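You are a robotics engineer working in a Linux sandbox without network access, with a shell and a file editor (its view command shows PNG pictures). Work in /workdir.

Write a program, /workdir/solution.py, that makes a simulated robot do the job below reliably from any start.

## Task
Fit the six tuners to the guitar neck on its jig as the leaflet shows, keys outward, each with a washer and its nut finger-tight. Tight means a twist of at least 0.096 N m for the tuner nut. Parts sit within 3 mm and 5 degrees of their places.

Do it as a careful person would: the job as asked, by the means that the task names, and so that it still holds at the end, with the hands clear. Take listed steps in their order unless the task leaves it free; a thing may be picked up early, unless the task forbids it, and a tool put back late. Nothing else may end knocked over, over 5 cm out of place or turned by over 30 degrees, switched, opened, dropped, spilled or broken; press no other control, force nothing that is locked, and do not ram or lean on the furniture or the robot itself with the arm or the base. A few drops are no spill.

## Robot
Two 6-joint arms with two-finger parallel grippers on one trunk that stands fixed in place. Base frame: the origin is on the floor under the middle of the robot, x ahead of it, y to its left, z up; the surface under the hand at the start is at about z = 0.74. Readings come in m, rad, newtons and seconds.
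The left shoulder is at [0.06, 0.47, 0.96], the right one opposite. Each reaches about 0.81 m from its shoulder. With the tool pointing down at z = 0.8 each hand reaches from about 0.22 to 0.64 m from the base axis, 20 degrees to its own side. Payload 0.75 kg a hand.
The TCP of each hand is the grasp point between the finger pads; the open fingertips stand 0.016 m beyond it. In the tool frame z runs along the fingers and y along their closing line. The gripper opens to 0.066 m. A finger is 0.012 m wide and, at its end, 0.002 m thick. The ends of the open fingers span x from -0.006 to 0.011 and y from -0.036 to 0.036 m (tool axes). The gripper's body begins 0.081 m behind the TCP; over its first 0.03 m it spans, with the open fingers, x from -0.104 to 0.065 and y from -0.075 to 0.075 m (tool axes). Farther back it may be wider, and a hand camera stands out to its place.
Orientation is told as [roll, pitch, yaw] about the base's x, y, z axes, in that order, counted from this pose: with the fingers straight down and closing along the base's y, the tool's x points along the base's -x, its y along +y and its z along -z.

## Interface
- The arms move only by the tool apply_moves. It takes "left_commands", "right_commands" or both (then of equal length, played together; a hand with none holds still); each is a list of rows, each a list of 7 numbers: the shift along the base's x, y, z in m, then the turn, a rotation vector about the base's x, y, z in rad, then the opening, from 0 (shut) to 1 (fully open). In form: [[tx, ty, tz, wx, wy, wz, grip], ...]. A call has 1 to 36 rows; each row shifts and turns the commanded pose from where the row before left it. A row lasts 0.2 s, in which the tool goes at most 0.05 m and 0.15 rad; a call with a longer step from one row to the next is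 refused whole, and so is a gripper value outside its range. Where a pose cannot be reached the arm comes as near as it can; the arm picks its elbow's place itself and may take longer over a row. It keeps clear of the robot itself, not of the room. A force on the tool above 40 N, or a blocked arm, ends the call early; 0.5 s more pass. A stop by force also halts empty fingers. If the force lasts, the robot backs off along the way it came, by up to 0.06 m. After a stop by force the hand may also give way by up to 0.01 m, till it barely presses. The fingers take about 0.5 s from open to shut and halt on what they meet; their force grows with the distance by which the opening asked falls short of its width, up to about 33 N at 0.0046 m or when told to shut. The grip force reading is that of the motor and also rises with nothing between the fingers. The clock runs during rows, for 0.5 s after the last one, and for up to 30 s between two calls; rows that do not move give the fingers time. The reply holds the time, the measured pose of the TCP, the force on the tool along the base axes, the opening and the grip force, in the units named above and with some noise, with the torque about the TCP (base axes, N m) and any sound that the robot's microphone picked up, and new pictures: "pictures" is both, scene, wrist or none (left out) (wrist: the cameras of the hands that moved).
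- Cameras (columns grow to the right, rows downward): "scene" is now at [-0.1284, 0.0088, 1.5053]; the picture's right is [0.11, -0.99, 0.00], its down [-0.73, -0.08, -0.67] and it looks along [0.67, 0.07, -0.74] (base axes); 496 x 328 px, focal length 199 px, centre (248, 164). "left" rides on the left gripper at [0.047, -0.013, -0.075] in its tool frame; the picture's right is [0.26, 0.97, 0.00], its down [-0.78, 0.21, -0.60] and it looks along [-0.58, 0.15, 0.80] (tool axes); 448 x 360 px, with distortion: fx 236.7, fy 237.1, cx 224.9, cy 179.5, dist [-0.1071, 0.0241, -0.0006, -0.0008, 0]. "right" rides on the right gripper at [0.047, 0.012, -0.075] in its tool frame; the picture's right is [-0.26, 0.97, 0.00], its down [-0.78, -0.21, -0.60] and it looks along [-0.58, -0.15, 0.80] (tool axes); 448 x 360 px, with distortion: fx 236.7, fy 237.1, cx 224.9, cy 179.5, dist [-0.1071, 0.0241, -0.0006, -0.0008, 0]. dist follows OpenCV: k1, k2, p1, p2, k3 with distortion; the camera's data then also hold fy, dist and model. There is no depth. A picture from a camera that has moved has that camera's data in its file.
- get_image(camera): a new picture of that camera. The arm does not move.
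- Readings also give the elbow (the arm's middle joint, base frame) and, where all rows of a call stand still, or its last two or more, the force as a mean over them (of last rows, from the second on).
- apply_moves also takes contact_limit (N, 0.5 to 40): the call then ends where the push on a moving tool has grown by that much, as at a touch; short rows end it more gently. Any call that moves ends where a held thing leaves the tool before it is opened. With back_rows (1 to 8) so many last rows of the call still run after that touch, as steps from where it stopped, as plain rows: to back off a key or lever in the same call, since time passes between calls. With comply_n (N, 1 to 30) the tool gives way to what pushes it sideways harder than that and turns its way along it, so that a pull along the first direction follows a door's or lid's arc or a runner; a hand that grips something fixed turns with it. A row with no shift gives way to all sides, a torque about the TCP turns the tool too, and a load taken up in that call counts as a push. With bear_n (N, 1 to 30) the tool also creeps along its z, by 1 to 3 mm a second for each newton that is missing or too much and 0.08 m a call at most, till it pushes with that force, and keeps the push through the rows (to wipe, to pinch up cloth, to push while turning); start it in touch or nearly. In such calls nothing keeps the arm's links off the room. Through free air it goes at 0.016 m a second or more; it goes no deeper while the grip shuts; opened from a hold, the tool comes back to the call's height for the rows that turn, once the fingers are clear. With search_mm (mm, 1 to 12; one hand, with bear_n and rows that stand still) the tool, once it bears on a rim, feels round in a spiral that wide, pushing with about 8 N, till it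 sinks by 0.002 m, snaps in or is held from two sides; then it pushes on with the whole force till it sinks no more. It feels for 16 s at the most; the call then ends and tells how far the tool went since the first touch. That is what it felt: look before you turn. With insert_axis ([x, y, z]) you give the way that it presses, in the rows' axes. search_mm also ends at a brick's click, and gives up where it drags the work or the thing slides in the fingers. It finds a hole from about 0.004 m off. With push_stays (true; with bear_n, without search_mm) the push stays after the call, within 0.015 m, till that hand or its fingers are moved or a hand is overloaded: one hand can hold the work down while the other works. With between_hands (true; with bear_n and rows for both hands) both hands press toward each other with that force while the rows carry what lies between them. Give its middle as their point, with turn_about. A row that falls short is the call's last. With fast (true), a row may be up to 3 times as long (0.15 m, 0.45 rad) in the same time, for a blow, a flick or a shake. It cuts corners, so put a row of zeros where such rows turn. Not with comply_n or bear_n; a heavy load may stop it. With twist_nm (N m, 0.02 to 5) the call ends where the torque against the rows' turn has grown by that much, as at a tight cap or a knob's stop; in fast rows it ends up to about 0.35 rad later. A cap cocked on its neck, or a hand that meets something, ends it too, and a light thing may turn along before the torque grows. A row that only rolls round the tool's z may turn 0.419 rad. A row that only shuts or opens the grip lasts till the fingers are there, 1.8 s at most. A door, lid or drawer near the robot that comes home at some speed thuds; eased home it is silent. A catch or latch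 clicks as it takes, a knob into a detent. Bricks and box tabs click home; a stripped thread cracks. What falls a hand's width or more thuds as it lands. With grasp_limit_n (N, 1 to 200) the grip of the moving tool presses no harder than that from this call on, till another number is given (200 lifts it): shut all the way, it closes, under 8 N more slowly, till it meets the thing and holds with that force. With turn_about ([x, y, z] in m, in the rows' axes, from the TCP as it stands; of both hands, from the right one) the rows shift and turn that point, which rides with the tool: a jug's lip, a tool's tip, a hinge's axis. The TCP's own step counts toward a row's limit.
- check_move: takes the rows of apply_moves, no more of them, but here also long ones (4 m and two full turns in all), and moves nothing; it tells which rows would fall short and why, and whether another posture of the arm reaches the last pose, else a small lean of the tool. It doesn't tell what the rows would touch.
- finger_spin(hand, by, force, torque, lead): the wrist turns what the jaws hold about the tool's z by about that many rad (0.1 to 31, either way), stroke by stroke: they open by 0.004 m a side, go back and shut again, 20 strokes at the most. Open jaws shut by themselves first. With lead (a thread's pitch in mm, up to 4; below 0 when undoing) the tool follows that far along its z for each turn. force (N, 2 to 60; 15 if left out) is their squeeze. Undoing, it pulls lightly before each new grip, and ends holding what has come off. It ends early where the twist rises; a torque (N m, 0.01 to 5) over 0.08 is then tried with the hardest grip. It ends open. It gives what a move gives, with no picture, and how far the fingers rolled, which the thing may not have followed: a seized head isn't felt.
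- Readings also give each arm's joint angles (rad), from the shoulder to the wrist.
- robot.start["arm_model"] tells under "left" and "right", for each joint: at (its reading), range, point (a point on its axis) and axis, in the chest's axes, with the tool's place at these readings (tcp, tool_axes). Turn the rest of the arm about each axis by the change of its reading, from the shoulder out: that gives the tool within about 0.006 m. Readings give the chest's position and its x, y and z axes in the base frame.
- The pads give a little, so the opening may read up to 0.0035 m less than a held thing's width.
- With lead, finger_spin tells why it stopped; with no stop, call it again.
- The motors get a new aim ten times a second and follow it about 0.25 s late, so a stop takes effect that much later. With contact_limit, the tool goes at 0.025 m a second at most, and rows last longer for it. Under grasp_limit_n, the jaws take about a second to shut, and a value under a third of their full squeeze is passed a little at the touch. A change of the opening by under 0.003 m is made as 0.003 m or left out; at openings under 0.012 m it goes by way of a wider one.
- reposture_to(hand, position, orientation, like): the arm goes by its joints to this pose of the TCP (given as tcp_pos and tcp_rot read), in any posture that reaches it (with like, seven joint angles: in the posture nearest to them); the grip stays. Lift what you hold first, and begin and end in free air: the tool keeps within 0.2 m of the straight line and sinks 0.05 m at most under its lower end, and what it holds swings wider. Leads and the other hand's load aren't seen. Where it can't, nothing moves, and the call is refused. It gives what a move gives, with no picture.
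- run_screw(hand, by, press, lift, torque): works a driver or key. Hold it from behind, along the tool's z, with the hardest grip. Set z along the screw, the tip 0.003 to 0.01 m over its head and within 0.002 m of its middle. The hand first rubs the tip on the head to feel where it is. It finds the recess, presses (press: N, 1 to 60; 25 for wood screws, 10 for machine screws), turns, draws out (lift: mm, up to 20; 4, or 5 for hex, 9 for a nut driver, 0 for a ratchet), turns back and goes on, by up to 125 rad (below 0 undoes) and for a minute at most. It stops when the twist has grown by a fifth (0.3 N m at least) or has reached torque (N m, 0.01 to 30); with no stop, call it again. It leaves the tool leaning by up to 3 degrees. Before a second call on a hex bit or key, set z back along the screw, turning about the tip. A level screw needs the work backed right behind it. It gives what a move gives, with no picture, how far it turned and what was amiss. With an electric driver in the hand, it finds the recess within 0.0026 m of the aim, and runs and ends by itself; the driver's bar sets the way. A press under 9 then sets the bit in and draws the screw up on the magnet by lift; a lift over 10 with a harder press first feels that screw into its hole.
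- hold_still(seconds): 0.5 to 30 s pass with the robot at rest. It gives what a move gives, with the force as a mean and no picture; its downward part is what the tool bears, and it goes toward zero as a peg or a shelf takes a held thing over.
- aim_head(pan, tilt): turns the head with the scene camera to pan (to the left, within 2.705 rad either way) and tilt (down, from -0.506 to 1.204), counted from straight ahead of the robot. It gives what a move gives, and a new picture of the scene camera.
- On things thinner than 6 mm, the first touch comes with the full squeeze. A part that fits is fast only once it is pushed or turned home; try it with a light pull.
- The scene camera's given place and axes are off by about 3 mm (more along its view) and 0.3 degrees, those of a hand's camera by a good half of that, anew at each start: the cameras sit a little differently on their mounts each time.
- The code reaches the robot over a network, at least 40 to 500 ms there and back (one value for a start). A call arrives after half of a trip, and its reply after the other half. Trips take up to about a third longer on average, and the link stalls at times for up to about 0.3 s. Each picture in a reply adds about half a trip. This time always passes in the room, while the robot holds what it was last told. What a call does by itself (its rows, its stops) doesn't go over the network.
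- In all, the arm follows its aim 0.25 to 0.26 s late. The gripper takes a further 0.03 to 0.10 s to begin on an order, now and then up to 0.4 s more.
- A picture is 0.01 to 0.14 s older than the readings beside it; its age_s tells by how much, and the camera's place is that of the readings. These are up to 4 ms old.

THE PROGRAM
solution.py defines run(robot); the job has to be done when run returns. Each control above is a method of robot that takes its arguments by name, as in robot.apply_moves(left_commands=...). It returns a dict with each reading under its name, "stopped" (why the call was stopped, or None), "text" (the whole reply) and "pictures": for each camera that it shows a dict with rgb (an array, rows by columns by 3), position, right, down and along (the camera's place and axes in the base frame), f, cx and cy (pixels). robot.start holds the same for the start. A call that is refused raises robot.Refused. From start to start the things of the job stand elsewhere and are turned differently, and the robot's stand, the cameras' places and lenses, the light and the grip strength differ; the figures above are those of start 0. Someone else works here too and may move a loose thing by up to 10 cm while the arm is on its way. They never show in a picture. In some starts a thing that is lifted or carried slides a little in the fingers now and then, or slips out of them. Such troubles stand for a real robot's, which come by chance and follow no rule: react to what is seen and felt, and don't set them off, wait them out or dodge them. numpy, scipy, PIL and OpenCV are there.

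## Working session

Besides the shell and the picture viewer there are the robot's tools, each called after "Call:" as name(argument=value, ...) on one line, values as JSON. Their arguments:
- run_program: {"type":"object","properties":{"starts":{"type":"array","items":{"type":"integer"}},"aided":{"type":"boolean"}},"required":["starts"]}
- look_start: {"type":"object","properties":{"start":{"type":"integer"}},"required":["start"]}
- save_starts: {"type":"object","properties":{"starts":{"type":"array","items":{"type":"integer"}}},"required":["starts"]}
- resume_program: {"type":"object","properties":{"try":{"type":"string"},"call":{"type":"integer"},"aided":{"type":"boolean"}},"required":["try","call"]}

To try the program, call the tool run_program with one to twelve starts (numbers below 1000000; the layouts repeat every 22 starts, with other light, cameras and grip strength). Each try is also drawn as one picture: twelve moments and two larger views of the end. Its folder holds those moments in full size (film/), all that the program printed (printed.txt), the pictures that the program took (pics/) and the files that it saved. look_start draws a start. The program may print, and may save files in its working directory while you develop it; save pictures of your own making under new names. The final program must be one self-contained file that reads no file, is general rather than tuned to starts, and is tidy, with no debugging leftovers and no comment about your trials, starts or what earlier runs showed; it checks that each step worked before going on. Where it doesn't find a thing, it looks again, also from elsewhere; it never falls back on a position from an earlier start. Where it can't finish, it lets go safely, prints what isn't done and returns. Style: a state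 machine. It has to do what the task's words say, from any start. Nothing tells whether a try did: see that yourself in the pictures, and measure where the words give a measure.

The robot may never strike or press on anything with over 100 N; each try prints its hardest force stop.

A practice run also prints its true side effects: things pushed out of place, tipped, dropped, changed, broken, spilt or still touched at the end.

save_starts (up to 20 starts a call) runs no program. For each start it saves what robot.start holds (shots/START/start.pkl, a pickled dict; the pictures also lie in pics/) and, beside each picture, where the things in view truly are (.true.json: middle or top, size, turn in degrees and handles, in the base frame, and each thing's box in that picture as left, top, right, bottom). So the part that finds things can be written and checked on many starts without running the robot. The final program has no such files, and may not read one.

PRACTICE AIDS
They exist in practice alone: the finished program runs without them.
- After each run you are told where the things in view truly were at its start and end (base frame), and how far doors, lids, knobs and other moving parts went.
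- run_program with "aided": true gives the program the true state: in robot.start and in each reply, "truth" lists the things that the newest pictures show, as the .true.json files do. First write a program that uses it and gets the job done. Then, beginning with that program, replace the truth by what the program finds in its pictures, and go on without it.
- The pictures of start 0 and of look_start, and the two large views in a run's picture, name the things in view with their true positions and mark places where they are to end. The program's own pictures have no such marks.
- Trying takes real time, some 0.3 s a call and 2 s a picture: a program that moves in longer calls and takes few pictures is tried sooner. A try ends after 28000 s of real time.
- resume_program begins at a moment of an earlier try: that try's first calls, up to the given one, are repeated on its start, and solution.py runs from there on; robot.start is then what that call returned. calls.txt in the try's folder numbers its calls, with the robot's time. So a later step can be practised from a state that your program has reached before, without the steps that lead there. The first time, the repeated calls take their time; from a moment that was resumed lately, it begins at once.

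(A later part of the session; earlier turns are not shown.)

```bash
cd /workdir/dev; cat src/70_job.py src/74_rings.py
```

```text
# ---------------------------------------------------------------- the job

SURVEY_SPOTS = [(0.3, -0.32), (0.5, -0.4), (0.65, -0.2), (0.28, -0.12), (0.61, -0.03), (0.42, 0.05), (0.58, 0.15), (0.68, -0.38),
                (0.68, -0.08), (0.24, -0.42), (0.22, -0.22), (0.22, -0.03), (0.42, -0.25), (0.42, -0.1), (0.55, -0.12),
                (0.42, -0.52), (0.6, -0.52), (0.42, 0.22), (0.55, 0.05), (0.3, 0.12)]

TUNER_LEANS, TUNER_AZIMUTHS, _ = np.vstack([lattice([0, 12, 22, 30, 38, 45, -12, -24, -36, -44], range(0, 360, 10), [0]),
                                            lattice([-51, -55, -59], range(0, 360, 3), [0])]).T
TUNER_GRIPS = np.array([tool_at(UP * (0.025 if lean > -40 else 0.029), attitude(azimuth * DEG, lean * DEG),
                                PINCH + UP * (0 if lean > -40 else 0.003)) for lean, azimuth in zip(TUNER_LEANS, TUNER_AZIMUTHS)])
CARRYING_COST = 0.6 * (TUNER_LEANS / 45) ** 2
SEATING_COST = (CARRYING_COST + np.where(TUNER_LEANS < -24, np.inf, 1.2 * (TUNER_LEANS / 45) ** 2)
                + np.interp(np.abs(wrap(TUNER_AZIMUTHS, 360)), [0, 40, 70, 100, 135, 160], [4, 2.5, 0.6, 0, 0, 0.4]))
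REGRIP_COST = 2.0
TIP_IN, DRAG_FORCE, DRAG_WEIGHT, SWAY_FORCE = 5 * DEG, 1.3, 1.8, 0.8


NECK_GRIPS = [tool_at([0, NECK_BALANCE, 0.003 + 0.024 * np.sin(tilt * DEG) * 0.4], rot_y(tilt * DEG) @ attitude(yaw * DEG, lean * DEG), [0, 0, 0.006])
              for tilt in (0, 8, 15, 22) for lean, yaw in ((0, -90), (0, 90), (-15, -90), (-30, -90))]
NECK_OPENING, NECK_LIFT = 0.06, 0.07

RELAY_COST = 12
POST_YAWS = np.arange(0, 360, 10) * DEG
STROKE_LEANS = np.array([0, -8, -15, -22, -28, -31, -34, -37, -40, -43, -47]) * DEG
STROKE_OPENINGS_AND_GAPS = [(0.03, 0.002), (0.025, 0.002), (0.023, 0.002), (0.023, 0.001), (0.023, -0.0005)]
STROKE_GRIP, SNUG_TWIST, TIGHT_TWIST = 23, 0.1, 0.14
PRISED_OPENING, LOWEST_TIPS = NUT_WIDTH - 0.00035, WASHER_TOP + 0.0027
FLAT = 60 * DEG

MOST_VISITS = {"find_things": 3, "search_tuners": 20, "pick_tuner": 50, "fetch_tuner": 14, "pick_neck": 8, "choose_ring": 40,
               "press_washer": 20, "check_nut": 70, "grip_nut": 400, "look_again": 2, "recover": 12}


class Job:
    """A state machine: each state is a method that does one step, checks it and returns the next state."""

    def __init__(self, robot):
        self.robot = robot
        self.left, self.right = self.hands = [Hand(robot, name) for name in ("left", "right")]
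        self.room = Room()
        self.hand = self.cargo = self.trouble = self.failed_state = None
        self.last_held, self.calibrated = np.array(SURVEY_SPOTS[0]), False
        self.failed_grips, self.failed_strays = [], []
        self.visits = Counter()

    def step(self, state):
        """Carry out one state and give the next."""
        name = state.__name__
        self.visits[name] += 1
        if self.visits[name] > MOST_VISITS.get(name, np.inf):
            self.trouble = f"{self.trouble or 'it did not work'}, and {name} was tried too often"
            return self.give_up
        try:
            return state()
        except (Trouble, self.robot.Refused) as trouble:
            trace("!! TROUBLE", type(trouble).__name__, trouble, self.robot.n)
            self.trouble, self.failed_state = trouble, name
            return None if state in (self.give_up, self.finish) else self.recover

    def next_step(self):
        room = self.room
        if not self.calibrated:
            return self.find_things
        if len(room.seated) < 6:
            return self.choose_tuner
        if not room.neck_on:
            return self.find_neck
        if len(room.tight) < len(room.nuts):
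            return self.plan_strokes
        if len(room.tight) < 6:
            return self.choose_ring
        return self.finish

    def finish(self):
        for hand in self.hands:
            self.park(hand)

    # ------------------------------------------------------------ looking

    def park(self, hand):
        spot = frame(attitude(0, 0), hand.shoulder + [0.24, 0.05 * np.sign(hand.shoulder[1]), 0])
        if norm(hand.pose[:3, 3] - spot[:3, 3]) > 0.03:
            hand.travel(spot, 0.87)

    def take(self, hand):
        """Have the table to this hand alone."""
        self.park(self.left if hand is self.right else self.right)
        return hand

    def overview(self, pan=0.0):
        for hand in self.hands:
            self.park(hand)
        return View(self.robot.aim_head(pan=pan, tilt=0.9)["pictures"]["scene"])

    def viewpoints(self, hand, target, distance, aside=0):
        """Free poses from which the hand's camera has the target in the middle or aside by some degrees, each with a cost."""
        ray = rot_y(aside * DEG) @ hand.mount[:3, 2]
        poses = np.array([tool_at(target, attitude(yaw * DEG, lean * DEG), hand.mount[:3, 3] + ray * distance)
                          for yaw in range(0, 360, 12) for lean in (37, 25, 12, 0, -12, -24)])
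        obstacles = self.room.obstacles()
        poses = poses[hand.margin(poses) > 0.1]
        poses = [T for T in poses if OPEN_HAND.clearance(T, obstacles) > 0.012]
        return [(np.arccos(-T[2, :3] @ ray) + 0.08 * abs(hand.joints_for(T)[5] - hand.joints[5]) + 0.01 * aside
                 + 0.3 * (hand is self.left), hand, T) for T in poses]

    def look_at(self, target, distance, hands=None, alone=True, asides=(0,)):
        """A hand picture of the target, from as nearly above as an arm can get."""
        for further in (1, 1.3, 1.7):
            choices = [choice for hand in hands or self.hands for aside in asides
                       for choice in self.viewpoints(hand, target, distance * further, aside)]
            if choices:
                _, hand, T = min(choices, key=lambda choice: choice[0])
                if alone:
                    self.take(hand)
                hand.grip = 1.0
                hand.travel(T)
                return hand.look()
        raise Trouble("no camera gets a view of the place")

    def relocate(self, guess, locate, distance, in_scene, hands=None):
        """A view and a fit of a thing, which may have been moved since it was last seen."""
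        for _ in range(4):
            view = self.look_at(guess[:3, 3], distance, hands)
            fit = locate(view, guess)
            trace("relocate", round(fit.share, 2), (fit.pose[:3, 3] - guess[:3, 3]) * 1e3, wrap(yaw_of(fit.pose) - yaw_of(guess)) / DEG)
            if fit.share > 0.5 and apart(fit.pose, guess) < 0.035:
                return view, fit.pose
            guess = fit.pose if fit.share > 0.5 else in_scene(self.overview(), guess)[0]
            guess = level(guess, guess[2, 3])
        raise Trouble("the neck or the peg board is no longer to be found")

    def sight_board(self):
        view, pose = self.relocate(self.room.board, locate_board, 0.2, spot_board)
        self.room.set_board(level(pose, BOARD_TOP))
        return view

    def sight_loose_neck(self):
        view, pose = self.relocate(self.room.neck, locate_loose_neck, 0.2, spot_neck, [self.right])
        if lies_on_table(pose):
            pose = self.room.neck_place = level(pose, TABLE + HEAD_THICKNESS)
        self.room.neck = pose
        return view

    # ------------------------------------------------------------ getting ready

    def find_things(self):
        room = self.room
        for pan in (0.0, 0.2, -0.2):
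            scene = self.overview(pan)
            room.plate, plate = PLATE_PATTERN.search(scene, is_red(scene) * 100.0, flat([0.48, 0, PLATE_TOP]),
                                                     np.array([0.2, 0.3]), (-5, 0, 5))
            room.leaflet, leaflet = find_leaflet(scene, room.plate)
            scene.hide(place(room.plate, JIG_POINTS))
            room.neck, neck = spot_neck(scene, flat([0.33, 0, TABLE + HEAD_THICKNESS]))
            room.board, board = spot_board(scene, flat([0.5, -0.2, BOARD_TOP]))
            trace("scores", plate, leaflet, neck, board)
            if min(plate, leaflet, neck, board) > 0.3:
                for hand in self.hands:
                    hand.leaflet = room.leaflet
                return self.calibrate_arms
        raise Trouble("the jig, the neck or the peg board was not found")

    def calibrate_arms(self):
        sightings = {}
        for hand in self.hands:
            self.take(hand)
            poses = []
            for distance in (0.187, 0.24, 0.3):
                if len(poses) < 20:
                    poses += [T for _, _, T in self.viewpoints(hand, self.room.plate[:3, 3], distance) if T[2, 3] > 0.81]
            chosen = [max(poses, key=lambda T: hand.joints_for(T)[5])]
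            while len(chosen) < 6:
                chosen.append(max(poses, key=lambda T: min(angle_between(T, S) + 3 * norm(T[:3, 2] - S[:3, 2]) for S in chosen)))
            views, sightings[hand] = [], []
            for T in sorted(chosen, key=lambda T: hand.joints_for(T)[5]):
                hand.travel(T)
                views.append(hand.look())
                fit = locate_plate(views[-1], self.room.plate)
                if fit.share > 0.5:
                    sightings[hand].append((hand.joints, inverse(views[-1].pose) @ fit.pose))
            hand.mount, share = fit_mount(hand, views)
            trace(hand.name, len(sightings[hand]), "fingers", share)
        self.room.plate, misfit = calibrate(sightings, self.room.plate)
        trace("plate", self.room.plate[:3, 3] * 1e3, yaw_of(self.room.plate) / DEG, misfit)
        return self.survey

    def note_tuners(self, view):
        """Add the loose tuners that the picture shows to the list, or put their poses right."""
        room = self.room
        for fit in find_tuners(view):
            T = level(fit.pose, TABLE)
            if norm(place(room.plate, JIG_POINTS)[:, :2] - T[:2, 3], 1).min() > 0.007:
                room.loose_tuners = [S for S in room.loose_tuners if apart(S, T) > 0.018] + [T]

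    def survey(self):
        room = self.room
        view = self.sight_board()
        room.set_board(brass_end_ahead(view, room.board))
        self.note_tuners(view)
        self.note_tuners(self.sight_loose_neck())
        self.calibrated = True
        trace("board", room.board[:3, 3] * 1e3, yaw_of(room.board) / DEG, "neck", room.neck[:3, 3] * 1e3, yaw_of(room.neck) / DEG)
        return self.search_tuners

    def search_spots(self, *first):
        """Places to look at; after a search that found nothing they are shifted."""
        shift = 0.04 * np.array([(0, 0), (1, -1), (-1, 1)][self.visits["look_again"] % 3])
        return [np.r_[shift + spot, TABLE] for spot in (*first, *SURVEY_SPOTS)]

    def look_again(self):
        self.failed_strays = []
        return self.next_step

    def search_tuners(self):
        """Find the tuners that stand on the table; when one has gone missing, also one that fell."""
        room = self.room
        missing = self.visits["search_tuners"] > 1
        for spot in self.search_spots(self.last_held, room.plate[:2, 3]) if missing else self.search_spots():
            if len(room.tuners()) >= 6:
                break
            view = self.look_at(spot, 0.22)
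            self.note_tuners(view)
            rough = self.stray_tuner(view) if missing else None
            if rough is not None:
                view = self.look_at(place(rough, [0.008, 0, 0.015]), 0.2)
                self.note_tuners(view)
                self.tuner = self.stray_tuner(view)
                if self.tuner is not None:
                    return self.fetch_tuner
        trace([(*(T[:2, 3] * 1e3).round(), round(yaw_of(T) / DEG)) for T in room.loose_tuners])
        if not room.loose_tuners:
            self.trouble = "a tuner is lost"
            return self.look_again
        return self.choose_tuner

    def stray_tuner(self, view):
        """The pose of a tuner in the picture that is neither in a pocket nor upright on the table; None without one."""
        room = self.room
        if len(room.tuners()) >= 6:
            return None
        for points in [place(T, solid) for T in room.tuners() + self.failed_strays for solid in TUNER_SOLIDS]:
            view.hide(points, 4)
        for points in place(room.board, BOARD_POINTS), place(room.neck, NECK_POINTS):
            view.hide(points, 4)
        return find_fallen_tuner(view, room.ground)
    # ------------------------------------------------------------ washers and nuts from the board to the posts

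    def picking_costs(self, ring):
        """By hand, lean and azimuth. An arm wavers most along its length, so the jaws should close across that."""
        grips = ring.grips.reshape(-1, 4, 4)
        costs = self.efforts(ring.pose, grips, ring.kind.opening, 0.001)
        costs += [0.8 * np.abs((ring.pose @ grips)[:, :3, 1] @ unit(ring.pose[:3, 3] - hand.shoulder)) for hand in self.hands]
        return costs.reshape(2, len(RING_LEANS), -1) + (np.where(RING_LEANS < 0, 4.8, 2.4) * RING_LEANS ** 2)[:, None]

    def placing_costs(self, index):
        """By hand, lean and yaw."""
        grips = np.array([tips_at(np.zeros(3), yaw, lean) for lean in RING_LEANS for yaw in POST_YAWS])
        place_at = flat(place(self.room.seat(index), UP * LOWEST_TIPS))
        return self.efforts(place_at, grips, self.kind.opening - 0.004).reshape(2, len(RING_LEANS), -1)

    def choose_ring(self):
        """Share the washers, or later the nuts, out among the posts, and take the easiest pair.

        Hand and lean have to suit both places; the ring may turn about its axis on the way.
        """
        room = self.room
        self.kind = WASHER if len(room.washers) < 6 else NUT
        seats = [k for k in range(6) if k not in (room.washers if self.kind is WASHER else room.nuts)]
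        rings = [ring for ring in room.rings if ring.kind is self.kind]
        if len(rings) < len(seats):
            return self.search_ring
        if any(ring.peg is not None for ring in rings):
            self.sight_board()
        picks, drops = [self.picking_costs(ring) for ring in rings], [self.placing_costs(k) for k in seats]
        totals = np.array([[pick.min(2) + drop.min(2) for drop in drops] for pick in picks])
        costs = np.minimum(totals.min((2, 3)), RELAY_COST)
        i, j = min(zip(*linear_sum_assignment(costs)), key=lambda pair: costs[pair] + 3 * rings[pair[0]].misses - RELAY_COST * rings[pair[0]].tilted)
        self.ring, self.seat, self.spot = rings[i], seats[j], None
        if costs[i, j] == RELAY_COST or self.ring.tilted:
            return self.plan_relay(picks[i], drops[j])
        return self.adopt_ring(picks[i], drops[j])

    def adopt_ring(self, pick, drop):
        totals = pick.min(2) + drop.min(2)
        if not np.isfinite(totals.min()):
            raise Trouble(f"no hand can bring a {self.kind.name} to its post")
        hand, lean = np.unravel_index(totals.argmin(), totals.shape)
        self.hand, self.lean, self.yaw = self.hands[hand], RING_LEANS[lean], POST_YAWS[drop[hand, lean].argmin()]
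        self.grip = self.ring.grips[lean, pick[hand, lean].argmin() % self.ring.grips.shape[1]]
        trace("plan", self.kind.name, self.seat, self.hand.name, self.ring.pose[:2, 3] * 1e3, "lean", round(self.lean / DEG), "yaws", round(heading(self.ring.pose @ self.grip) / DEG), round(self.yaw / DEG), "cost %.2f" % totals.min(), "peg" if self.ring.peg is not None else "flat", "" if self.spot is None else self.spot[:2, 3] * 1e3)
        return self.pick_ring

    def plan_relay(self, pick, drop):
        """Find a place on the table where a ring can be gripped anew, or by the other hand."""
        grips = np.array([tips_at(np.zeros(3), yaw, lean) for lean in RING_LEANS for yaw in POST_YAWS])

        def costs_at(spot, opening=None):
            costs = self.efforts(raised(spot, HOVER), grips, opening).reshape(drop.shape) + 4 * RING_LEANS[:, None] ** 2
            return (pick.min(2) + costs.min(2)).min() + (drop.min(2) + costs.min(2)).min(), spot, costs

        rough = sorted((costs_at(flat([*p, TABLE])) for p in self.free_places(self.ring.pose, 0.04)), key=lambda plan: plan[0])
        _, self.spot, costs = min((costs_at(plan[1], self.kind.opening) for plan in rough[:8]), key=lambda plan: plan[0])
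        return self.adopt_ring(pick, costs)

    def pick_ring(self):
        kind, ring, hand = self.kind, self.ring, self.take(self.hand)
        hand.grip = kind.opening / FULL_OPENING
        hand.travel(raised(ring.pose @ self.grip, 0.018))
        pose = ring.locate(hand.look())
        if pose is None:
            return self.put_ring_off
        goal = pose @ self.grip
        hand.settle(raised(goal, 0.014), PAD, across=1.5 * MM, height=4 * MM, angle=1.5 * DEG, tries=4)
        n = self.robot.n
        if ring.tilted:
            hand.settle(goal, PAD, across=1.2 * MM, height=MM, angle=np.pi)
        elif ring.peg is None:
            hand.set_opening(kind.width + 0.007)
            hand.kneel(goal, HOVER)
        else:
            hand.straddle(goal, kind.width)
        hand.set_opening(kind.shut, grasp_limit_n=kind.squeeze)
        trace("  shut", self.robot.n - n, hand.error(goal, PAD) @ rot_z(heading(hand.pose)) * 1e3, "op %.1f" % (hand.opening * 1e3), truth_near(self.robot, kind, pose))
        if not kind.pinch + 0.0004 < hand.opening < kind.width + (0.003 if ring.tilted else 0.0005):
            self.let_go(hand, kind.opening, 0.02)
            return self.put_ring_off
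        self.room.rings.remove(ring)
        self.hold("ring", pose, kind.pinch)
        self.held[1, 3] = 0
        hand.settle(raised(hand.pose, 0.009), PAD, across=1.2 * MM, height=3 * MM, angle=np.pi, tries=5)
        trace("  lifted", (hand.pose @ self.held - pose)[:3, 3] * 1e3, "op %.1f" % (hand.opening * 1e3), truth_near(self.robot, kind, pose), [t['centre'][2] for t in truths(self.robot, 'peg board')])
        return self.place_ring if self.spot is None else self.set_ring_down

    def put_ring_off(self):
        """Leave a ring on a peg for later; after three misses, or off its peg, it has to be found anew."""
        self.ring.misses += 1
        if self.ring.peg is not None and self.ring.misses < 3:
            return self.choose_ring
        self.room.rings.remove(self.ring)
        self.failed_strays.append(self.ring.pose)
        self.last_held = self.ring.pose[:2, 3]
        return self.search_ring

    def ring_at(self, point):
        """The tool pose that puts the middle of the held ring's underside at the point."""
        return tool_at(point + UP * self.kind.thickness, attitude(self.yaw, self.lean), self.held[:3, 3])

    def withdraw_ring(self):
        """Find a place on the table for a ring that has to be gripped afresh."""
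        hand, drop = self.hand, self.placing_costs(self.seat)
        hand.go(raised(hand.pose, 0.02), 0.005)
        pick = np.full(drop.shape, np.inf)
        pick[self.hands.index(hand), RING_LEANS == self.lean] = 0
        self.plan_relay(pick, drop)
        return self.set_ring_down

    def set_ring_down(self):
        hand, goal = self.hand, self.ring_at(self.spot[:3, 3])
        self.carry(raised(goal, 0.018), CLEAR_LEVEL)
        hand.touch_down(goal, PAD, -0.009 if self.ring.tilted else 0.002)
        hand.ease()
        self.check_grip()
        pose = level(hand.pose @ self.held, TABLE + self.kind.thickness)
        self.let_go(hand, self.kind.opening)
        if not self.ring.tilted:
            self.room.rings.append(Ring(self.kind, pose=pose))
        return self.choose_ring

    def see_posts(self, view, seat):
        """The foot of a post where this picture has it."""
        fit = Fit(view, posts_outline, self.room.plate, spread(1, 0.4, 0.1, 0.3), (4, 3, 2, 1.5, 1.5))
        trace("  posts", fit.count, round(fit.share, 2), (place(fit.pose, SEATS[seat]) - place(self.room.plate, SEATS[seat])) * 1e3)
        return place(fit.pose, SEATS[seat] - UP * POCKET_DEPTH)

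    def see_held_ring(self):
        """See how the ring lies in the fingers, and where the post is."""
        kind, hand = self.kind, self.hand
        view, guess = hand.look(), hand.pose @ self.held
        fit = kind.locate_held(view, guess)
        trace("in hand", fit.count, round(fit.share, 2), place(inverse(hand.pose), fit.pose[:3, 3]) * 1e3 - self.held[:3, 3] * 1e3, rotvec(fit.pose[:3, :3] @ guess[:3, :3].T) / DEG, truth_near(self.robot, kind, guess))
        if fit.share > 0.5:
            self.held = inverse(hand.pose) @ fit.pose
        view.hide(place(hand.pose @ self.held, kind.body), 1)
        self.foot = self.see_posts(view, self.seat)

    def lower(self, goal, depth, step):
        """Take the held ring down in small steps to the depth over its goal, unless it strays; gives the height reached."""
        for _ in range(5):
            error = self.hand.error(goal, self.held[:3, 3])
            if -error[2] < depth or norm(error[:2]) > 0.0018:
                break
            self.hand.nudge(np.r_[0.7 * error[:2], -step], self.held[:3, 3])
        return -self.hand.error(goal, self.held[:3, 3])[2]

    def place_ring(self):
        """Line the ring up over its post, by pictures that show both, and let it down onto the bush."""
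        kind, hand = self.kind, self.hand
        self.foot = self.room.seat(self.seat)[:3, 3]
        self.carry(self.ring_at(self.foot + UP * (POST_TOP + 0.012)), CLEAR_LEVEL)
        hand.settle(self.ring_at(self.foot + UP * (POST_TOP + 0.008)), self.held[:3, 3], 3 * MM, 2.5 * MM, 1.5 * DEG)
        self.see_held_ring()
        hand.settle(self.ring_at(self.foot + UP * (POST_TOP + 0.003)), self.held[:3, 3], 0.6 * MM, 1.2 * MM, np.pi, 25)
        self.see_held_ring()
        for _ in range(6):
            hand.settle(self.ring_at(self.foot + UP * (POST_TOP + 0.003)), self.held[:3, 3], 0.8 * MM, 1.5 * MM, np.pi)
            if self.lower(self.ring_at(self.foot + UP * POST_TOP), -1.5 * MM, 1.8 * MM) < 0:
                break
        goal = self.ring_at(self.foot + UP * (BUSH_TOP + 0.003))
        hand.settle(goal, self.held[:3, 3], (0.35 if kind is NUT else 0.6) * MM, 1.2 * MM, np.pi, 25)
        trace("  settled", hand.error(goal, self.held[:3, 3]) * 1e3)
        self.check_grip()
        if kind is WASHER:
            self.let_go(hand, kind.opening - 0.004, 0.016)
            self.presses = 0
            return self.check_washer
        height = self.lower(self.ring_at(self.foot + UP * (LOOSE_NUT_TOP - NUT_THICKNESS)), 0.5 * MM, 1.2 * MM)
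        trace("  down to %.1f" % (height * 1e3), "op %.1f" % (hand.opening * 1e3))
        self.let_go(hand, kind.opening - 0.004, 0.02)
        self.room.nuts.append(self.seat)
        self.phase, self.nut_top = self.yaw, LOOSE_NUT_TOP
        return self.plan_strokes

    def check_washer(self):
        self.hand.set_opening(0.045)
        view = self.hand.look()
        self.foot = self.see_posts(view, self.seat)
        trace("after", self.presses, truth_near(self.robot, WASHER, flat(self.foot)))
        shown = washer_shown(view, self.foot)
        if shown > 0.7 and (washer_is_down(view, self.foot) or self.presses > 1 and self.pressed_home):
            self.room.washers.append(self.seat)
            return self.next_step
        return self.press_washer if shown > 0.4 and self.presses < 4 else self.search_ring

    def press_washer(self):
        """A washer may jam askew on the bush; the fingertips push it down on either side of that, lightly at first."""
        hand, goal = self.hand, tips_on(self.foot + UP * WASHER_TOP, self.yaw, self.lean)
        hand.settle(raised(goal, 0.012), PAD, 2 * MM, 2.5 * MM, np.pi)
        hand.set_opening(0.0125)
        hand.settle(raised(goal, 0.010), PAD, 0.6 * MM, 1.5 * MM, np.pi)
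        self.pressed_home = hand.touch_down(goal, PAD, -0.002 if self.presses == 0 else 0) < 0.002
        self.presses += 1
        hand.lead(UP * 0.02, PAD, UP)
        return self.check_washer

    def search_ring(self):
        """Look for a ring that fell: first at its post, then where it was last held, then all over the table."""
        room, kind = self.room, self.kind
        view = self.look_at(place(room.seat(self.seat), UP * WASHER_TOP), 0.15)
        self.foot = self.see_posts(view, self.seat)
        if kind is WASHER and self.seat not in room.washers and washer_shown(view, self.foot) > 0.4:
            self.adopt_ring(*[self.placing_costs(self.seat)] * 2)
            self.take(self.hand).travel(tips_on(self.foot + UP * (POST_TOP + 0.01), self.yaw, self.lean))
            self.presses = 0
            return self.check_washer
        if kind is NUT and self.seat not in room.nuts and has_nut(view, self.foot, find_nut(view, self.foot, 0, LOOSE_NUT_TOP)):
            room.nuts.append(self.seat)
            self.phase, self.nut_top = 0, LOOSE_NUT_TOP
            return self.plan_strokes
        if self.note_tilted_ring(view):
            return self.choose_ring
        self.sight_board()
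        for spot in self.search_spots(self.last_held, room.board[:2, 3], room.plate[:2, 3]):
            view = self.look_at(spot, 0.19)
            if self.note_flat_ring(view) or self.note_pegged_ring(view) or self.note_tilted_ring(view):
                return self.choose_ring
        self.trouble = f"a {kind.name} is lost"
        return self.look_again

    def note_ring(self, ring):
        """Add a ring to the list, unless it is out of reach or has been missed there again and again."""
        if ring is None or sum(apart(T, ring.pose) < 0.006 for T in self.failed_strays) > 2:
            return False
        if not np.isfinite(self.picking_costs(ring)).any():
            trace("out of reach", ring.pose[:3, 3] * 1e3)
            return False
        trace("found", ring.kind.name, ring.pose[:3, 3] * 1e3, ring.peg is not None, ring.tilted)
        self.room.rings.append(ring)
        return True

    def note_pegged_ring(self, view):
        room, kind = self.room, self.kind
        for peg in ALL_PEGS * [1, 1, 0] + UP * (PEG_TOP + kind.thickness):
            pose = room.board @ flat(peg)
            if view.faces(pose[:3, 3]) and all(apart(pose, ring.pose) > 0.008 for ring in room.rings):
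                fit = kind.locate(view, pose, 1.6 * MM)
                if fit.share > 0.65 and fit.count > 30 and self.note_ring(Ring(kind, peg, pose)):
                    return True
        return False

    def note_flat_ring(self, view):
        room, kind = self.room, self.kind
        for z in (BOARD_TOP, room.neck[2, 3], TABLE):
            for T in spot_rings(view, kind, flat(view.at_height([view.centre], z + kind.thickness)[0]), 0.15):
                if abs(room.ground(T) - z) > 0.003:
                    continue
                ring = Ring(kind, pose=T)
                if kind is NUT:
                    guesses = [S @ flat((0, 0, 0), yaw * DEG) for S in around(T, 1.6 * MM) for yaw in (0, 20, 40)]
                    fit = best_fit(view, nut_outline, guesses, spread(2, 0.5, 1, 8))
                    trace("loose nut", round(fit.share, 2), T[:3, 3] * 1e3)
                    ring = Ring(kind, pose=level(fit.pose, T[2, 3])) if fit.share > 0.7 else self.tilted_ring(view, [[*T[:2, 3], z]])
                if self.note_ring(ring):
                    return True
        return False

    def note_tilted_ring(self, view):
        """Look for a ring that leans on a peg or a post."""
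        room = self.room
        spots = np.vstack([place(room.board, ALL_PEGS * [1, 1, 0]), place(room.plate, SEATS + UP * NECK_SEAT)])
        return view.faces(spots).any() and self.note_ring(self.tilted_ring(view, spots[view.faces(spots)]))

    def tilted_ring(self, view, spots):
        """The tilted ring that the picture suggests near one of the spots, after a closer look; None without one."""
        def fit_in(view, spots):
            for ring in room.rings:
                view.hide(place(ring.pose, ring.kind.body), 2)
            for k in room.washers:
                view.hide(place(room.seat(k), cylinder(WASHER_RADIUS, HEAD_FACE, TIGHT_NUT_TOP if k in room.nuts else WASHER_TOP)), 2)
            return find_tilted(view, kind, spots)

        room, kind = self.room, self.kind
        fit = fit_in(view, spots)
        if fit.share < 0.58:
            return None
        spot = min(spots, key=lambda spot: norm(spot - fit.pose[:3, 3]))
        fit = max(fit, fit_in(self.look_at(fit.pose[:3, 3], 0.13), [spot]), key=lambda fit: fit.count)
        if fit.share < 0.74 or fit.count < 35:
            return None
        return Ring(kind, pose=flat(place(fit.pose, -UP * kind.thickness / 2), np.arctan2(fit.pose[1, 2], fit.pose[0, 2])), tilted=True)
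```

```bash
cd /workdir/dev; cat src/76_nuts.py src/80_recover.py src/90_run.py
```

```text
    # ------------------------------------------------------------ turning a nut down

    def stroke_plans(self, seat, opening, gap):
        """(cost, hand, lean, lowest yaw, span) for each way of swinging the open jaws round the nut."""
        shape, obstacles = Shape(opening), self.room.obstacles(apart_from=seat)
        yaws = np.arange(0, 360, 5) * DEG
        plans = []
        for lean in STROKE_LEANS:
            poses = np.array([tips_at(place(seat, UP * LOWEST_TIPS), yaw, lean) for yaw in yaws])
            free = np.array([shape.clearance(T, obstacles) > gap for T in poses])
            for hand in self.hands:
                margins = np.where(free, np.minimum(hand.margin(poses), hand.margin(raised(poses, 0.025))), -1)
                for flats in range(1, 6):
                    worst = np.min([np.roll(margins, -k) for k in range(12 * flats + 3)], axis=0)
                    if worst.max() > 0.01:
                        cost = 1 / flats + lean ** 2 + 0.05 / (0.03 + worst.max())
                        plans.append((cost, hand, lean, yaws[worst.argmax()], flats * FLAT + 10 * DEG))
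        return plans

    def plan_strokes(self):
        """Choose the hand and lean that give long strokes well within the arm's range."""
        seat = self.room.seat(self.seat)
        for self.stroke_opening, gap in STROKE_OPENINGS_AND_GAPS:
            plans = self.stroke_plans(seat, self.stroke_opening, gap)
            if plans:
                break
        else:
            raise Trouble("no hand can turn a nut")
        cost, self.hand, self.lean, self.yaw, self.span = min(plans, key=lambda plan: plan[0])
        trace("strokes", self.hand.name, "lean", self.lean / DEG, "from", self.yaw / DEG, "span", self.span / DEG, "cost %.2f" % cost, self.stroke_opening)
        self.foot, self.resisted = seat[:3, 3], 0
        hand = self.take(self.hand)
        hand.grip = 0.045 / FULL_OPENING
        hand.travel(self.stroke_pose(self.stroke_start(), 0.016))
        return self.check_nut

    def stroke_start(self):
        """The first yaw of the range at which the pads meet two flats."""
        return self.yaw + self.span - (self.yaw + self.span - self.phase) % FLAT

    def stroke_level(self):
        return max(self.nut_top - 0.0046, LOWEST_TIPS)

    def stroke_pose(self, yaw, lift=0.0):
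        return tips_at(self.foot + UP * (self.stroke_level() + lift), yaw, self.lean)

    def arc(self, start, end, lifts, step=7.6 * DEG):
        count = int(abs(end - start) / step) + 1
        return [self.stroke_pose(start + (end - start) * k, np.interp(k, np.linspace(0, 1, len(lifts)), lifts))
                for k in np.arange(1, count + 1) / count]

    def check_nut(self):
        """See how far down its thread the nut is, and where its flats are."""
        room, hand = self.room, self.hand
        view = hand.look()
        self.foot = self.see_posts(view, self.seat)
        fit = find_nut(view, self.foot, self.phase + FLAT / 2, self.nut_top)
        trace("nut", fit.count, round(fit.share, 2), (fit.pose[:3, 3] - self.foot) * 1e3, round(wrap(yaw_of(fit.pose) - self.phase - FLAT / 2, FLAT) / DEG), "expected %.1f" % (self.nut_top * 1e3), [(t['centre'], t['tilt']) for t in truths(self.robot, 'tuner nut') if norm(t['centre'][:2] - self.foot[:2]) < 0.02])
        if not has_nut(view, self.foot, fit):
            room.nuts.remove(self.seat)
            self.last_held = self.foot[:2]
            return self.search_ring
        top, phase = fit.pose[2, 3] - self.foot[2], yaw_of(fit.pose) - FLAT / 2
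        if self.nut_top < TIGHT_NUT_TOP - MM and top < TIGHT_NUT_TOP - 0.3 * MM:
            print("Not done: a nut has gone down too far, so its washer is missing.")
        self.nut_top = np.clip(top if abs(top - self.nut_top) > 3.2 * MM else self.nut_top, TIGHT_NUT_TOP, LOOSE_NUT_TOP)
        is_down = self.nut_top < TIGHT_NUT_TOP + 0.7 * MM
        if self.resisted > (2 if is_down else 6) and abs(wrap(phase - self.seen_phase, FLAT)) < 12 * DEG:
            room.tight.append(self.seat)
            return self.next_step
        self.phase = self.seen_phase = phase
        hand.grip = self.stroke_opening / FULL_OPENING
        hand.follow(self.arc(self.hand_yaw(), self.stroke_start(), [0.016, 0.006]))
        return self.grip_nut

    def hand_yaw(self):
        middle = self.yaw + self.span / 2
        return middle + wrap(heading(self.hand.pose) - middle)

    def grip_nut(self):
        """Shut on two flats. Fingertips that are too low would squeeze the washer out, and moving
        the jaws shakes the arm, so the height is checked once they have been narrowed.
        """
        hand, goal = self.hand, self.stroke_pose(self.stroke_start())
        n = self.robot.n
        for k in range(10):
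            hand.settle(goal, PAD, across=1.3 * MM, height=0.6 * MM if self.nut_top < 0.036 else 1.2 * MM, angle=4 * DEG)
            hand.set_opening((0.02, 0.0235)[k % 2])
            error = hand.error(goal, PAD)
            if LOWEST_TIPS - 0.0006 < self.stroke_level() - error[2] < max(self.nut_top, TIGHT_NUT_TOP) - 0.0026 and norm(error[:2]) < 0.003:
                break
        else:
            return self.leave_nut
        self.anchor = hand.pose
        with suppress(Lost):
            hand.set_opening(0, grasp_limit_n=8)
        if hand.opening < 2 * HOLE_RADIUS:
            self.nut_top = max(self.nut_top - 0.002, TIGHT_NUT_TOP)
        trace("top %.2f" % (self.nut_top * 1e3), "yaw %.0f" % (self.hand_yaw() / DEG), k, self.robot.n - n, hand.error(goal, PAD) * 1e3, "op %.1f" % (hand.opening * 1e3), "h %.2f %.2f" % ((self.stroke_level() - error[2] - WASHER_TOP) * 1e3, (self.stroke_level() - hand.error(goal, PAD)[2] - WASHER_TOP) * 1e3))
        return self.turn_nut if abs(hand.opening - NUT_WIDTH) < 0.001 else self.leave_nut

    def turn_nut(self):
        """One clockwise stroke, bit by bit where the thread nears its end.

        Once the nut has resisted, short, slow and harder strokes follow. It must resist one of them
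        with the full twist, or else prise the jaws apart in two.
        """
        hand, start, trial = self.hand, self.stroke_start(), self.resisted > 0
        end = max(self.yaw, start - 28 * DEG) if trial else self.yaw
        gripped = min(-self.hand.error(self.stroke_pose(start), PAD)[2], 0)
        pressed = gripped - np.interp(self.nut_top, [0.036, 0.039], [0, 0.002])
        path = [self.anchor] + self.arc(start, end, [pressed, pressed, pressed, gripped], (2.5 if trial else 7.6) * DEG)
        free_turns = (self.nut_top - TIGHT_NUT_TOP) / THREAD_PITCH - 0.6
        count = 6 if trial else max(int(free_turns * 360 / 7.6), 4)
        twisted = prised = slipped = False
        while len(path) > 1 and not (twisted or prised or slipped):
            try:
                twisted = hand.follow(path[1:count + 1], since=path[0], twist_nm=TIGHT_TWIST if trial else SNUG_TWIST,
                                      grasp_limit_n=FULL_GRIP if trial else STROKE_GRIP)["stopped"]
            except Lost:
                prised = True
            path, count = path[min(count, len(path) - 1):], 6 if trial else 4
            prised = prised or hand.opening > PRISED_OPENING or apart(hand.pose, path[0]) > 0.006
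            slipped = hand.opening < NUT_WIDTH - 0.002
        self.phase = self.hand_yaw()
        self.nut_top -= (start - self.phase) / (2 * np.pi) * THREAD_PITCH
        trace("     turned %.0f" % ((start - self.phase) / DEG), hand.error(path[0], PAD) * 1e3, "op %.1f" % (hand.opening * 1e3), hand.reply[hand.name + "_moment"][2], [(t['centre'][2], t['yaw']) for t in truths(self.robot, 'tuner nut') if norm(t['centre'][:2] - self.foot[:2]) < 0.02], "RESISTED" if twisted or prised else "", "trial" if trial else "", "TW" if twisted else "", "SLIP" if slipped else "")
        self.resisted = self.resisted + (2 if trial and twisted else 1) if (twisted or prised) and not slipped else 0
        if self.resisted or slipped or self.nut_top < TIGHT_NUT_TOP - 1.5 * THREAD_PITCH:
            return self.leave_nut
        hand.set_opening(self.stroke_opening)
        hand.follow(self.arc(self.phase, self.stroke_start(), [0.002, 0.002, 0.0005]), since=path[0])
        return self.grip_nut

    def leave_nut(self):
        hand = self.hand
        hand.set_opening(self.stroke_opening)
        hand.go(self.stroke_pose(self.hand_yaw(), 0.016), 0.008)
        hand.set_opening(0.045)
        return self.check_nut

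    # ------------------------------------------------------------ when a step fails

    def set_cargo_down(self):
        return {"tuner": self.withdraw_tuner, "neck": self.set_neck_down, "ring": self.withdraw_ring}[self.cargo]

    def still_held(self):
        return self.cargo and not isinstance(self.trouble, Lost) and self.hand.opening > self.least_opening

    def free_hands(self):
        for hand in self.hands:
            if hand.pose[2, 3] < CLEAR_LEVEL + 0.02 or self.cargo:
                self.let_go(hand, max(hand.opening + 0.012, 0.03), 0.04)

    def recover(self):
        """Set down what is still held; or else get the hands clear and look for what fell."""
        cargo = self.cargo
        if self.still_held() and not self.failed_state.endswith("_down"):
            return self.set_cargo_down
        if cargo == "neck":
            self.room.neck, self.room.tuners_checked = level(self.hand.pose @ self.held, TABLE + HEAD_THICKNESS), False
        self.free_hands()
        return self.search_tuners if cargo == "tuner" else self.next_step

    def give_up(self):
        room = self.room
        print(f"Not finished: {self.trouble}. Still to be done: {6 - len(room.seated)} tuners into their pockets, "
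              f"{'' if room.neck_on else 'the neck onto them, '}{6 - len(room.washers)} washers, {6 - len(room.tight)} nuts.")
        state = self.set_cargo_down
        while self.still_held() and state != self.recover:
            state = self.step(state)
        self.free_hands()
        return self.finish


def run(robot):
    job = Job(robot)
    state = job.find_things
    while state:
        state = job.step(state)
```

```bash
cd /workdir/runs; grep -n -B30 -A6 "Not done" 067_start111/out.txt | cut -c1-190 | head -70
```

```text
1115-== turn_nut [2267]
1116-     turned 60 [ 0.14 -0.62  0.45] op 13.2 0.1 [(0.784, 10.0)]    
1117-== grip_nut [2271]
1118-top 33.25 yaw 339 0 4 [-0.85 -0.11 -0.26] op 13.7 h 3.06 2.96
1119-== turn_nut [2275]
1120-     turned 60 [-0.94  1.29  0.3 ] op 13.2 0.09 [(0.784, -50.0)]    
1121-== grip_nut [2279]
1122-top 33.08 yaw 340 0 3 [-1.05 -0.02 -0.9 ] op 13.4 h 3.41 3.60
1123-== turn_nut [2282]
1124-     turned 60 [-0.47  0.19 -0.4 ] op 13.2 0.09 [(0.783, -110.0)]    
1125-== grip_nut [2286]
1126-top 32.92 yaw 340 2 14 [-0.74  0.11 -0.35] op 13.4 h 3.61 3.05
1127-== turn_nut [2300]
1128-     turned 60 [-0.03  0.01  0.03] op 12.9 0.09 [(0.783, -170.0)]    
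1129-== grip_nut [2304]
1130-top 32.75 yaw 340 0 9 [-2.92  0.64 -0.69] op 13.7 h 3.22 3.39
1131-== turn_nut [2313]
1132-     turned 60 [-0.21  1.8  -0.24] op 13.2 0.1 [(0.783, 130.0)]    
1133-== grip_nut [2317]
1134-top 32.58 yaw 340 0 8 [-2.47  0.42 -0.6 ] op 13.7 h 3.12 3.30
1135-== turn_nut [2325]
1136-     turned 60 [-0.23  2.05 -0.15] op 13.2 0.09 [(0.783, 70.0)]    
1137-== grip_nut [2329]
1138-top 32.42 yaw 340 4 31 [-0.65 -0.67  0.33] op 13.7 h 2.26 2.37
1139-== turn_nut [2360]
1140-     turned 60 [-0.72  0.2   0.34] op 13.2 0.12 [(0.783, 10.0)]    
1141-== leave_nut [2362]
1142-== check_nut [2365]
1143-  posts 99 0.62 [ 0.46  0.48 -0.27]
1144-nut 55 0.85 [ 0.23 -1.09 33.2 ] 1 expected 32.3 [([0.518, 0.004, 0.783], 0)]
1145:Not done: a nut has gone down too far, so its washer is missing.
1146-== grip_nut [2367]
1147-top 33.90 yaw 342 2 15 [ 0.19 -0.7   0.04] op 13.7 h 2.84 2.66
1148-== turn_nut [2382]
1149-   [2385] apply_moves stopped: stopped in row 1 (left hand): the held thing left the tool; the commanded pose is now the measured one
1150-   [2385] ['stopped in row 1 (left hand): the held thing left the tool; the commanded pose is now the measured one']
1151-     turned 62 [-1.13  1.57 -2.54] op 4.8 -0.06 [(0.783, -35.0)] RESISTED   SLIP
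```

```bash
cd /workdir/runs; grep -n "plan_strokes" 067_start111/out.txt | head; awk 'NR>=940' 067_start111/out.txt | grep -v "^==" | grep "turned\|^nut\|strokes" | cut -c1-150 | tail -62
```

```text
302:== plan_strokes [722]
367:== plan_strokes [855]
476:== plan_strokes [1063]
585:== plan_strokes [1275]
782:== plan_strokes [1591]
976:== plan_strokes [1982]
     turned 27 [-0.35  0.37  0.25] op 13.4 0.43 []  trial  
     turned 17 [-1.37  0.47 -0.19] op 14.8 0.25 [] RESISTED   
nut 59 0.91 [-0.27 -0.51 33.99] 25 expected 34.0 []
     turned 6 [-0.74 -0.13 -0.01] op 13.2 0.02 [] RESISTED trial TW 
nut 56 0.86 [-0.15 -0.17 33.84] 2 expected 34.0 []
strokes left lean -28.0 from 280.0 span 70.0 cost 1.43 0.03
nut 60 0.9 [ 0.04 -0.11 40.1 ] 2 expected 40.2 [([0.518, 0.004, 0.789], 0)]
     turned 32 [-0.87 -0.9   0.03] op 13.2 0.12 [(0.789, -51.0)]    
     turned 60 [-1.33 -0.46  0.38] op 13.2 0.09 [(0.789, -110.0)]    
     turned 11 [-1.06  0.83 -2.9 ] op 4.5 -0.11 [(0.788, -114.0)] RESISTED   SLIP
nut 54 0.87 [-0.05 -0.23 40.1 ] 7 expected 39.9 [([0.518, 0.004, 0.788], 0)]
     turned 56 [-0.5  -0.49 -0.11] op 12.9 0.1 [(0.788, -170.0)]    
     turned 60 [-0.66  0.26 -0.88] op 13.2 0.12 [(0.788, 130.0)]    
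     turned 60 [-0.66  0.05  0.04] op 13.2 0.12 [(0.788, 70.0)]    
     turned 60 [-0.15 -2.13 -0.05] op 13.4 0.12 [(0.788, 10.0)]    
     turned 60 [-0.63 -0.61  0.66] op 13.2 0.09 [(0.788, -50.0)]    
nut 56 0.86 [-0.01 -0.03 38.99] 3 expected 37.1 [([0.518, 0.004, 0.788], 0)]
     turned 63 [-0.72  0.01  0.15] op 13.2 0.09 [(0.787, -111.0)]    
     turned 60 [-0.8  -2.07  0.61] op 13.4 0.1 [(0.787, -170.0)]    
     turned 60 [-1.25  0.86 -0.45] op 13.2 0.12 [(0.787, 130.0)]    
     turned 61 [ 0.33  0.91 -0.18] op 13.2 0.16 [(0.787, 69.0)]    
     turned 59 [ 0.39 -1.43  0.53] op 13.4 0.09 [(0.787, 10.0)]    
     turned 60 [ 0.34  0.78 -0.55] op 13.2 0.11 [(0.787, -50.0)]    
     turned 61 [-0.78  0.81  0.1 ] op 13.2 0.14 [(0.786, -111.0)]    
     turned 59 [-0.68 -0.33 -0.63] op 13.2 0.09 [(0.786, -171.0)]    
     turned 60 [-0.33 -1.02  0.01] op 13.2 0.1 [(0.786, 130.0)]    
     turned 61 [-0.74 -1.16  0.36] op 13.4 0.1 [(0.786, 69.0)]    
     turned 60 [-0.27  0.85 -0.69] op 13.2 0.06 [(0.786, 10.0)]    
     turned 60 [-0.49  1.23 -2.85] op 13.2 0.06 [(0.786, -50.0)]    
     turned 60 [-1.08  1.17 -0.61] op 13.2 0.11 [(0.785, -110.0)]    
     turned 60 [-0.05 -0.58 -0.2 ] op 13.2 0.12 [(0.786, -170.0)]    
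     turned 60 [-1.04  0.87 -1.43] op 13.2 0.12 [(0.785, 130.0)]    
     turned 60 [-0.08 -0.02 -0.66] op 13.2 0.09 [(0.785, 70.0)]    
     turned 60 [-0.85  0.4  -0.25] op 13.2 0.11 [(0.785, 11.0)]    
     turned 61 [-0.66 -0.78  0.64] op 13.4 0.12 [(0.785, -51.0)]    
     turned 60 [-0.59 -0.43  0.46] op 13.2 0.1 [(0.784, -110.0)]    
     turned 60 [-0.52  0.13 -0.18] op 13.2 0.08 [(0.784, -169.0)]    
     turned 60 [-0.46  0.11 -0.93] op 12.9 0.1 [(0.784, 130.0)]    
     turned 60 [-0.25  0.32  0.14] op 13.2 0.1 [(0.784, 70.0)]    
     turned 60 [ 0.14 -0.62  0.45] op 13.2 0.1 [(0.784, 10.0)]    
     turned 60 [-0.94  1.29  0.3 ] op 13.2 0.09 [(0.784, -50.0)]    
     turned 60 [-0.47  0.19 -0.4 ] op 13.2 0.09 [(0.783, -110.0)]    
     turned 60 [-0.03  0.01  0.03] op 12.9 0.09 [(0.783, -170.0)]    
     turned 60 [-0.21  1.8  -0.24] op 13.2 0.1 [(0.783, 130.0)]    
     turned 60 [-0.23  2.05 -0.15] op 13.2 0.09 [(0.783, 70.0)]    
     turned 60 [-0.72  0.2   0.34] op 13.2 0.12 [(0.783, 10.0)]    
nut 55 0.85 [ 0.23 -1.09 33.2 ] 1 expected 32.3 [([0.518, 0.004, 0.783], 0)]
     turned 62 [-1.13  1.57 -2.54] op 4.8 -0.06 [(0.783, -35.0)] RESISTED   SLIP
nut 59 0.89 [-0.19  0.11 34.33] 16 expected 33.7 [([0.518, 0.004, 0.783], 0)]
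     turned 16 [-0.56  0.34 -0.21] op 14.0 0.21 [(0.783, -38.0)] RESISTED   
nut 48 0.79 [-0.2   0.   34.12] 10 expected 33.9 [([0.518, 0.004, 0.783], 0)]
     turned 6 [-0.61 -0.47 -0.02] op 12.9 -0.15 [(0.783, -43.0)] RESISTED trial TW 
nut 55 0.83 [-0.08  0.01 34.33] 3 expected 33.9 [([0.518, 0.004, 0.783], 0)]
```

```bash
cd /workdir/runs; awk 'NR>=20' 067_start123/out.txt | cut -c1-170 | sed -n 1,75p
```

```text
== slide_tuner [74]
== right_tuner [82]
sunk 2.1
== check_tuner [87]
truth [(0, [0.752, 0.795])]
sits 120 0.86 [-0.21  0.32 -0.19] 0.69 [-1.53  6.74 -0.  ] 0.75
sits 111 0.82 [-0.1   0.51 -0.16] 1.03 [-0.25  0.25 -0.  ] 1.03
== next_step [91]
== choose_tuner [91]
plan right [ 439.65 -332.52] lean 38 az 240 cost 2.76 seat 2 spot None
== pick_tuner [91]
near 65 0.67 [-0.09 -2.13 -0.13]
descent [ 1.61 -0.31  1.08]
== seat_tuner [101]
in hand 40 0.65 [-0.1   0.03 -0.05] [ 0.05  0.3  -0.04]
== slide_tuner [103]
== right_tuner [116]
sunk 2.2
== check_tuner [121]
truth [(0, [0.752, 0.795])]
sits 91 0.83 [-0.39 -0.53 -0.11] 1.12 [ 0.  -0.5 -0. ] 1.12
sits 100 0.9 [-0.8  -0.32 -0.38] 0.73 [-0.75 -0.5   0.  ] 0.73
== next_step [125]
== choose_tuner [125]
plan left [634.5 155.8] lean -24 az 190 cost 2.48 seat 1 spot None
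== pick_tuner [125]
near 79 0.72 [-1.01  0.4   0.12]
descent [ 0.76  0.57 -0.13]
== seat_tuner [141]
   [142] apply_moves stopped: stopped in row 6 (left hand): the held thing left the tool; the commanded pose is now the measured one
   [142] ['stopped in row 6 (left hand): the held thing left the tool; the commanded pose is now the measured one']
!! TROUBLE Lost a part slipped out of the fingers 142
== recover [142]
== search_tuners [144]
fallen [(90, 0.6, 0.75), (82, 0.55, 0.74)]
fallen [(95, 0.66, 0.8), (85, 0.6, 0.78)]
== fetch_tuner [148]
!! TROUBLE Trouble no tuner can be reached 148
== recover [148]
== next_step [148]
== choose_tuner [148]
plan right [341.38 -89.35] lean 38 az 70 cost 3.45 seat 1 spot None
== pick_tuner [148]
near 77 0.73 [-0.58 -0.22 -0.09]
descent [-3.22 -2.21 -1.5 ]
== seat_tuner [162]
in hand 15 0.62 [0.07 0.02 0.01] [-0.02  0.   -7.8 ]
== slide_tuner [165]
== right_tuner [176]
sunk 0.9
== withdraw_tuner [179]
== set_tuner_down [180]
    down 5 [0.8  0.21 1.3 ] 2
== choose_tuner [191]
plan right [343.21 -91.61] lean 38 az 70 cost 3.95 seat 1 spot None
== pick_tuner [191]
near 79 0.81 [ 0.29  0.92 -0.04]
descent [-3.08 -5.29 -2.84]
== seat_tuner [199]
in hand 6 0.55 [-0.   0.1  0. ] [-0.    0.01 -0.2 ]
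== slide_tuner [204]
== withdraw_tuner [215]
== set_tuner_down [216]
    down 6 [2.54 2.4  6.63] 4
== choose_tuner [228]
plan right [343.86 -93.75] lean 38 az 70 cost 4.52 seat 1 spot None
== pick_tuner [228]
near 85 0.82 [ 0.42  0.83 -0.06]
descent [-3.48 -5.03 -0.86]
== seat_tuner [238]
in hand 9 0.39 [-0.02 -0.11 -0.01] [ 0.03  0.02 -8.24]
== withdraw_tuner [241]
== set_tuner_down [242]
    down 6 [3.3  1.05 7.59] 4
== choose_tuner [254]
```

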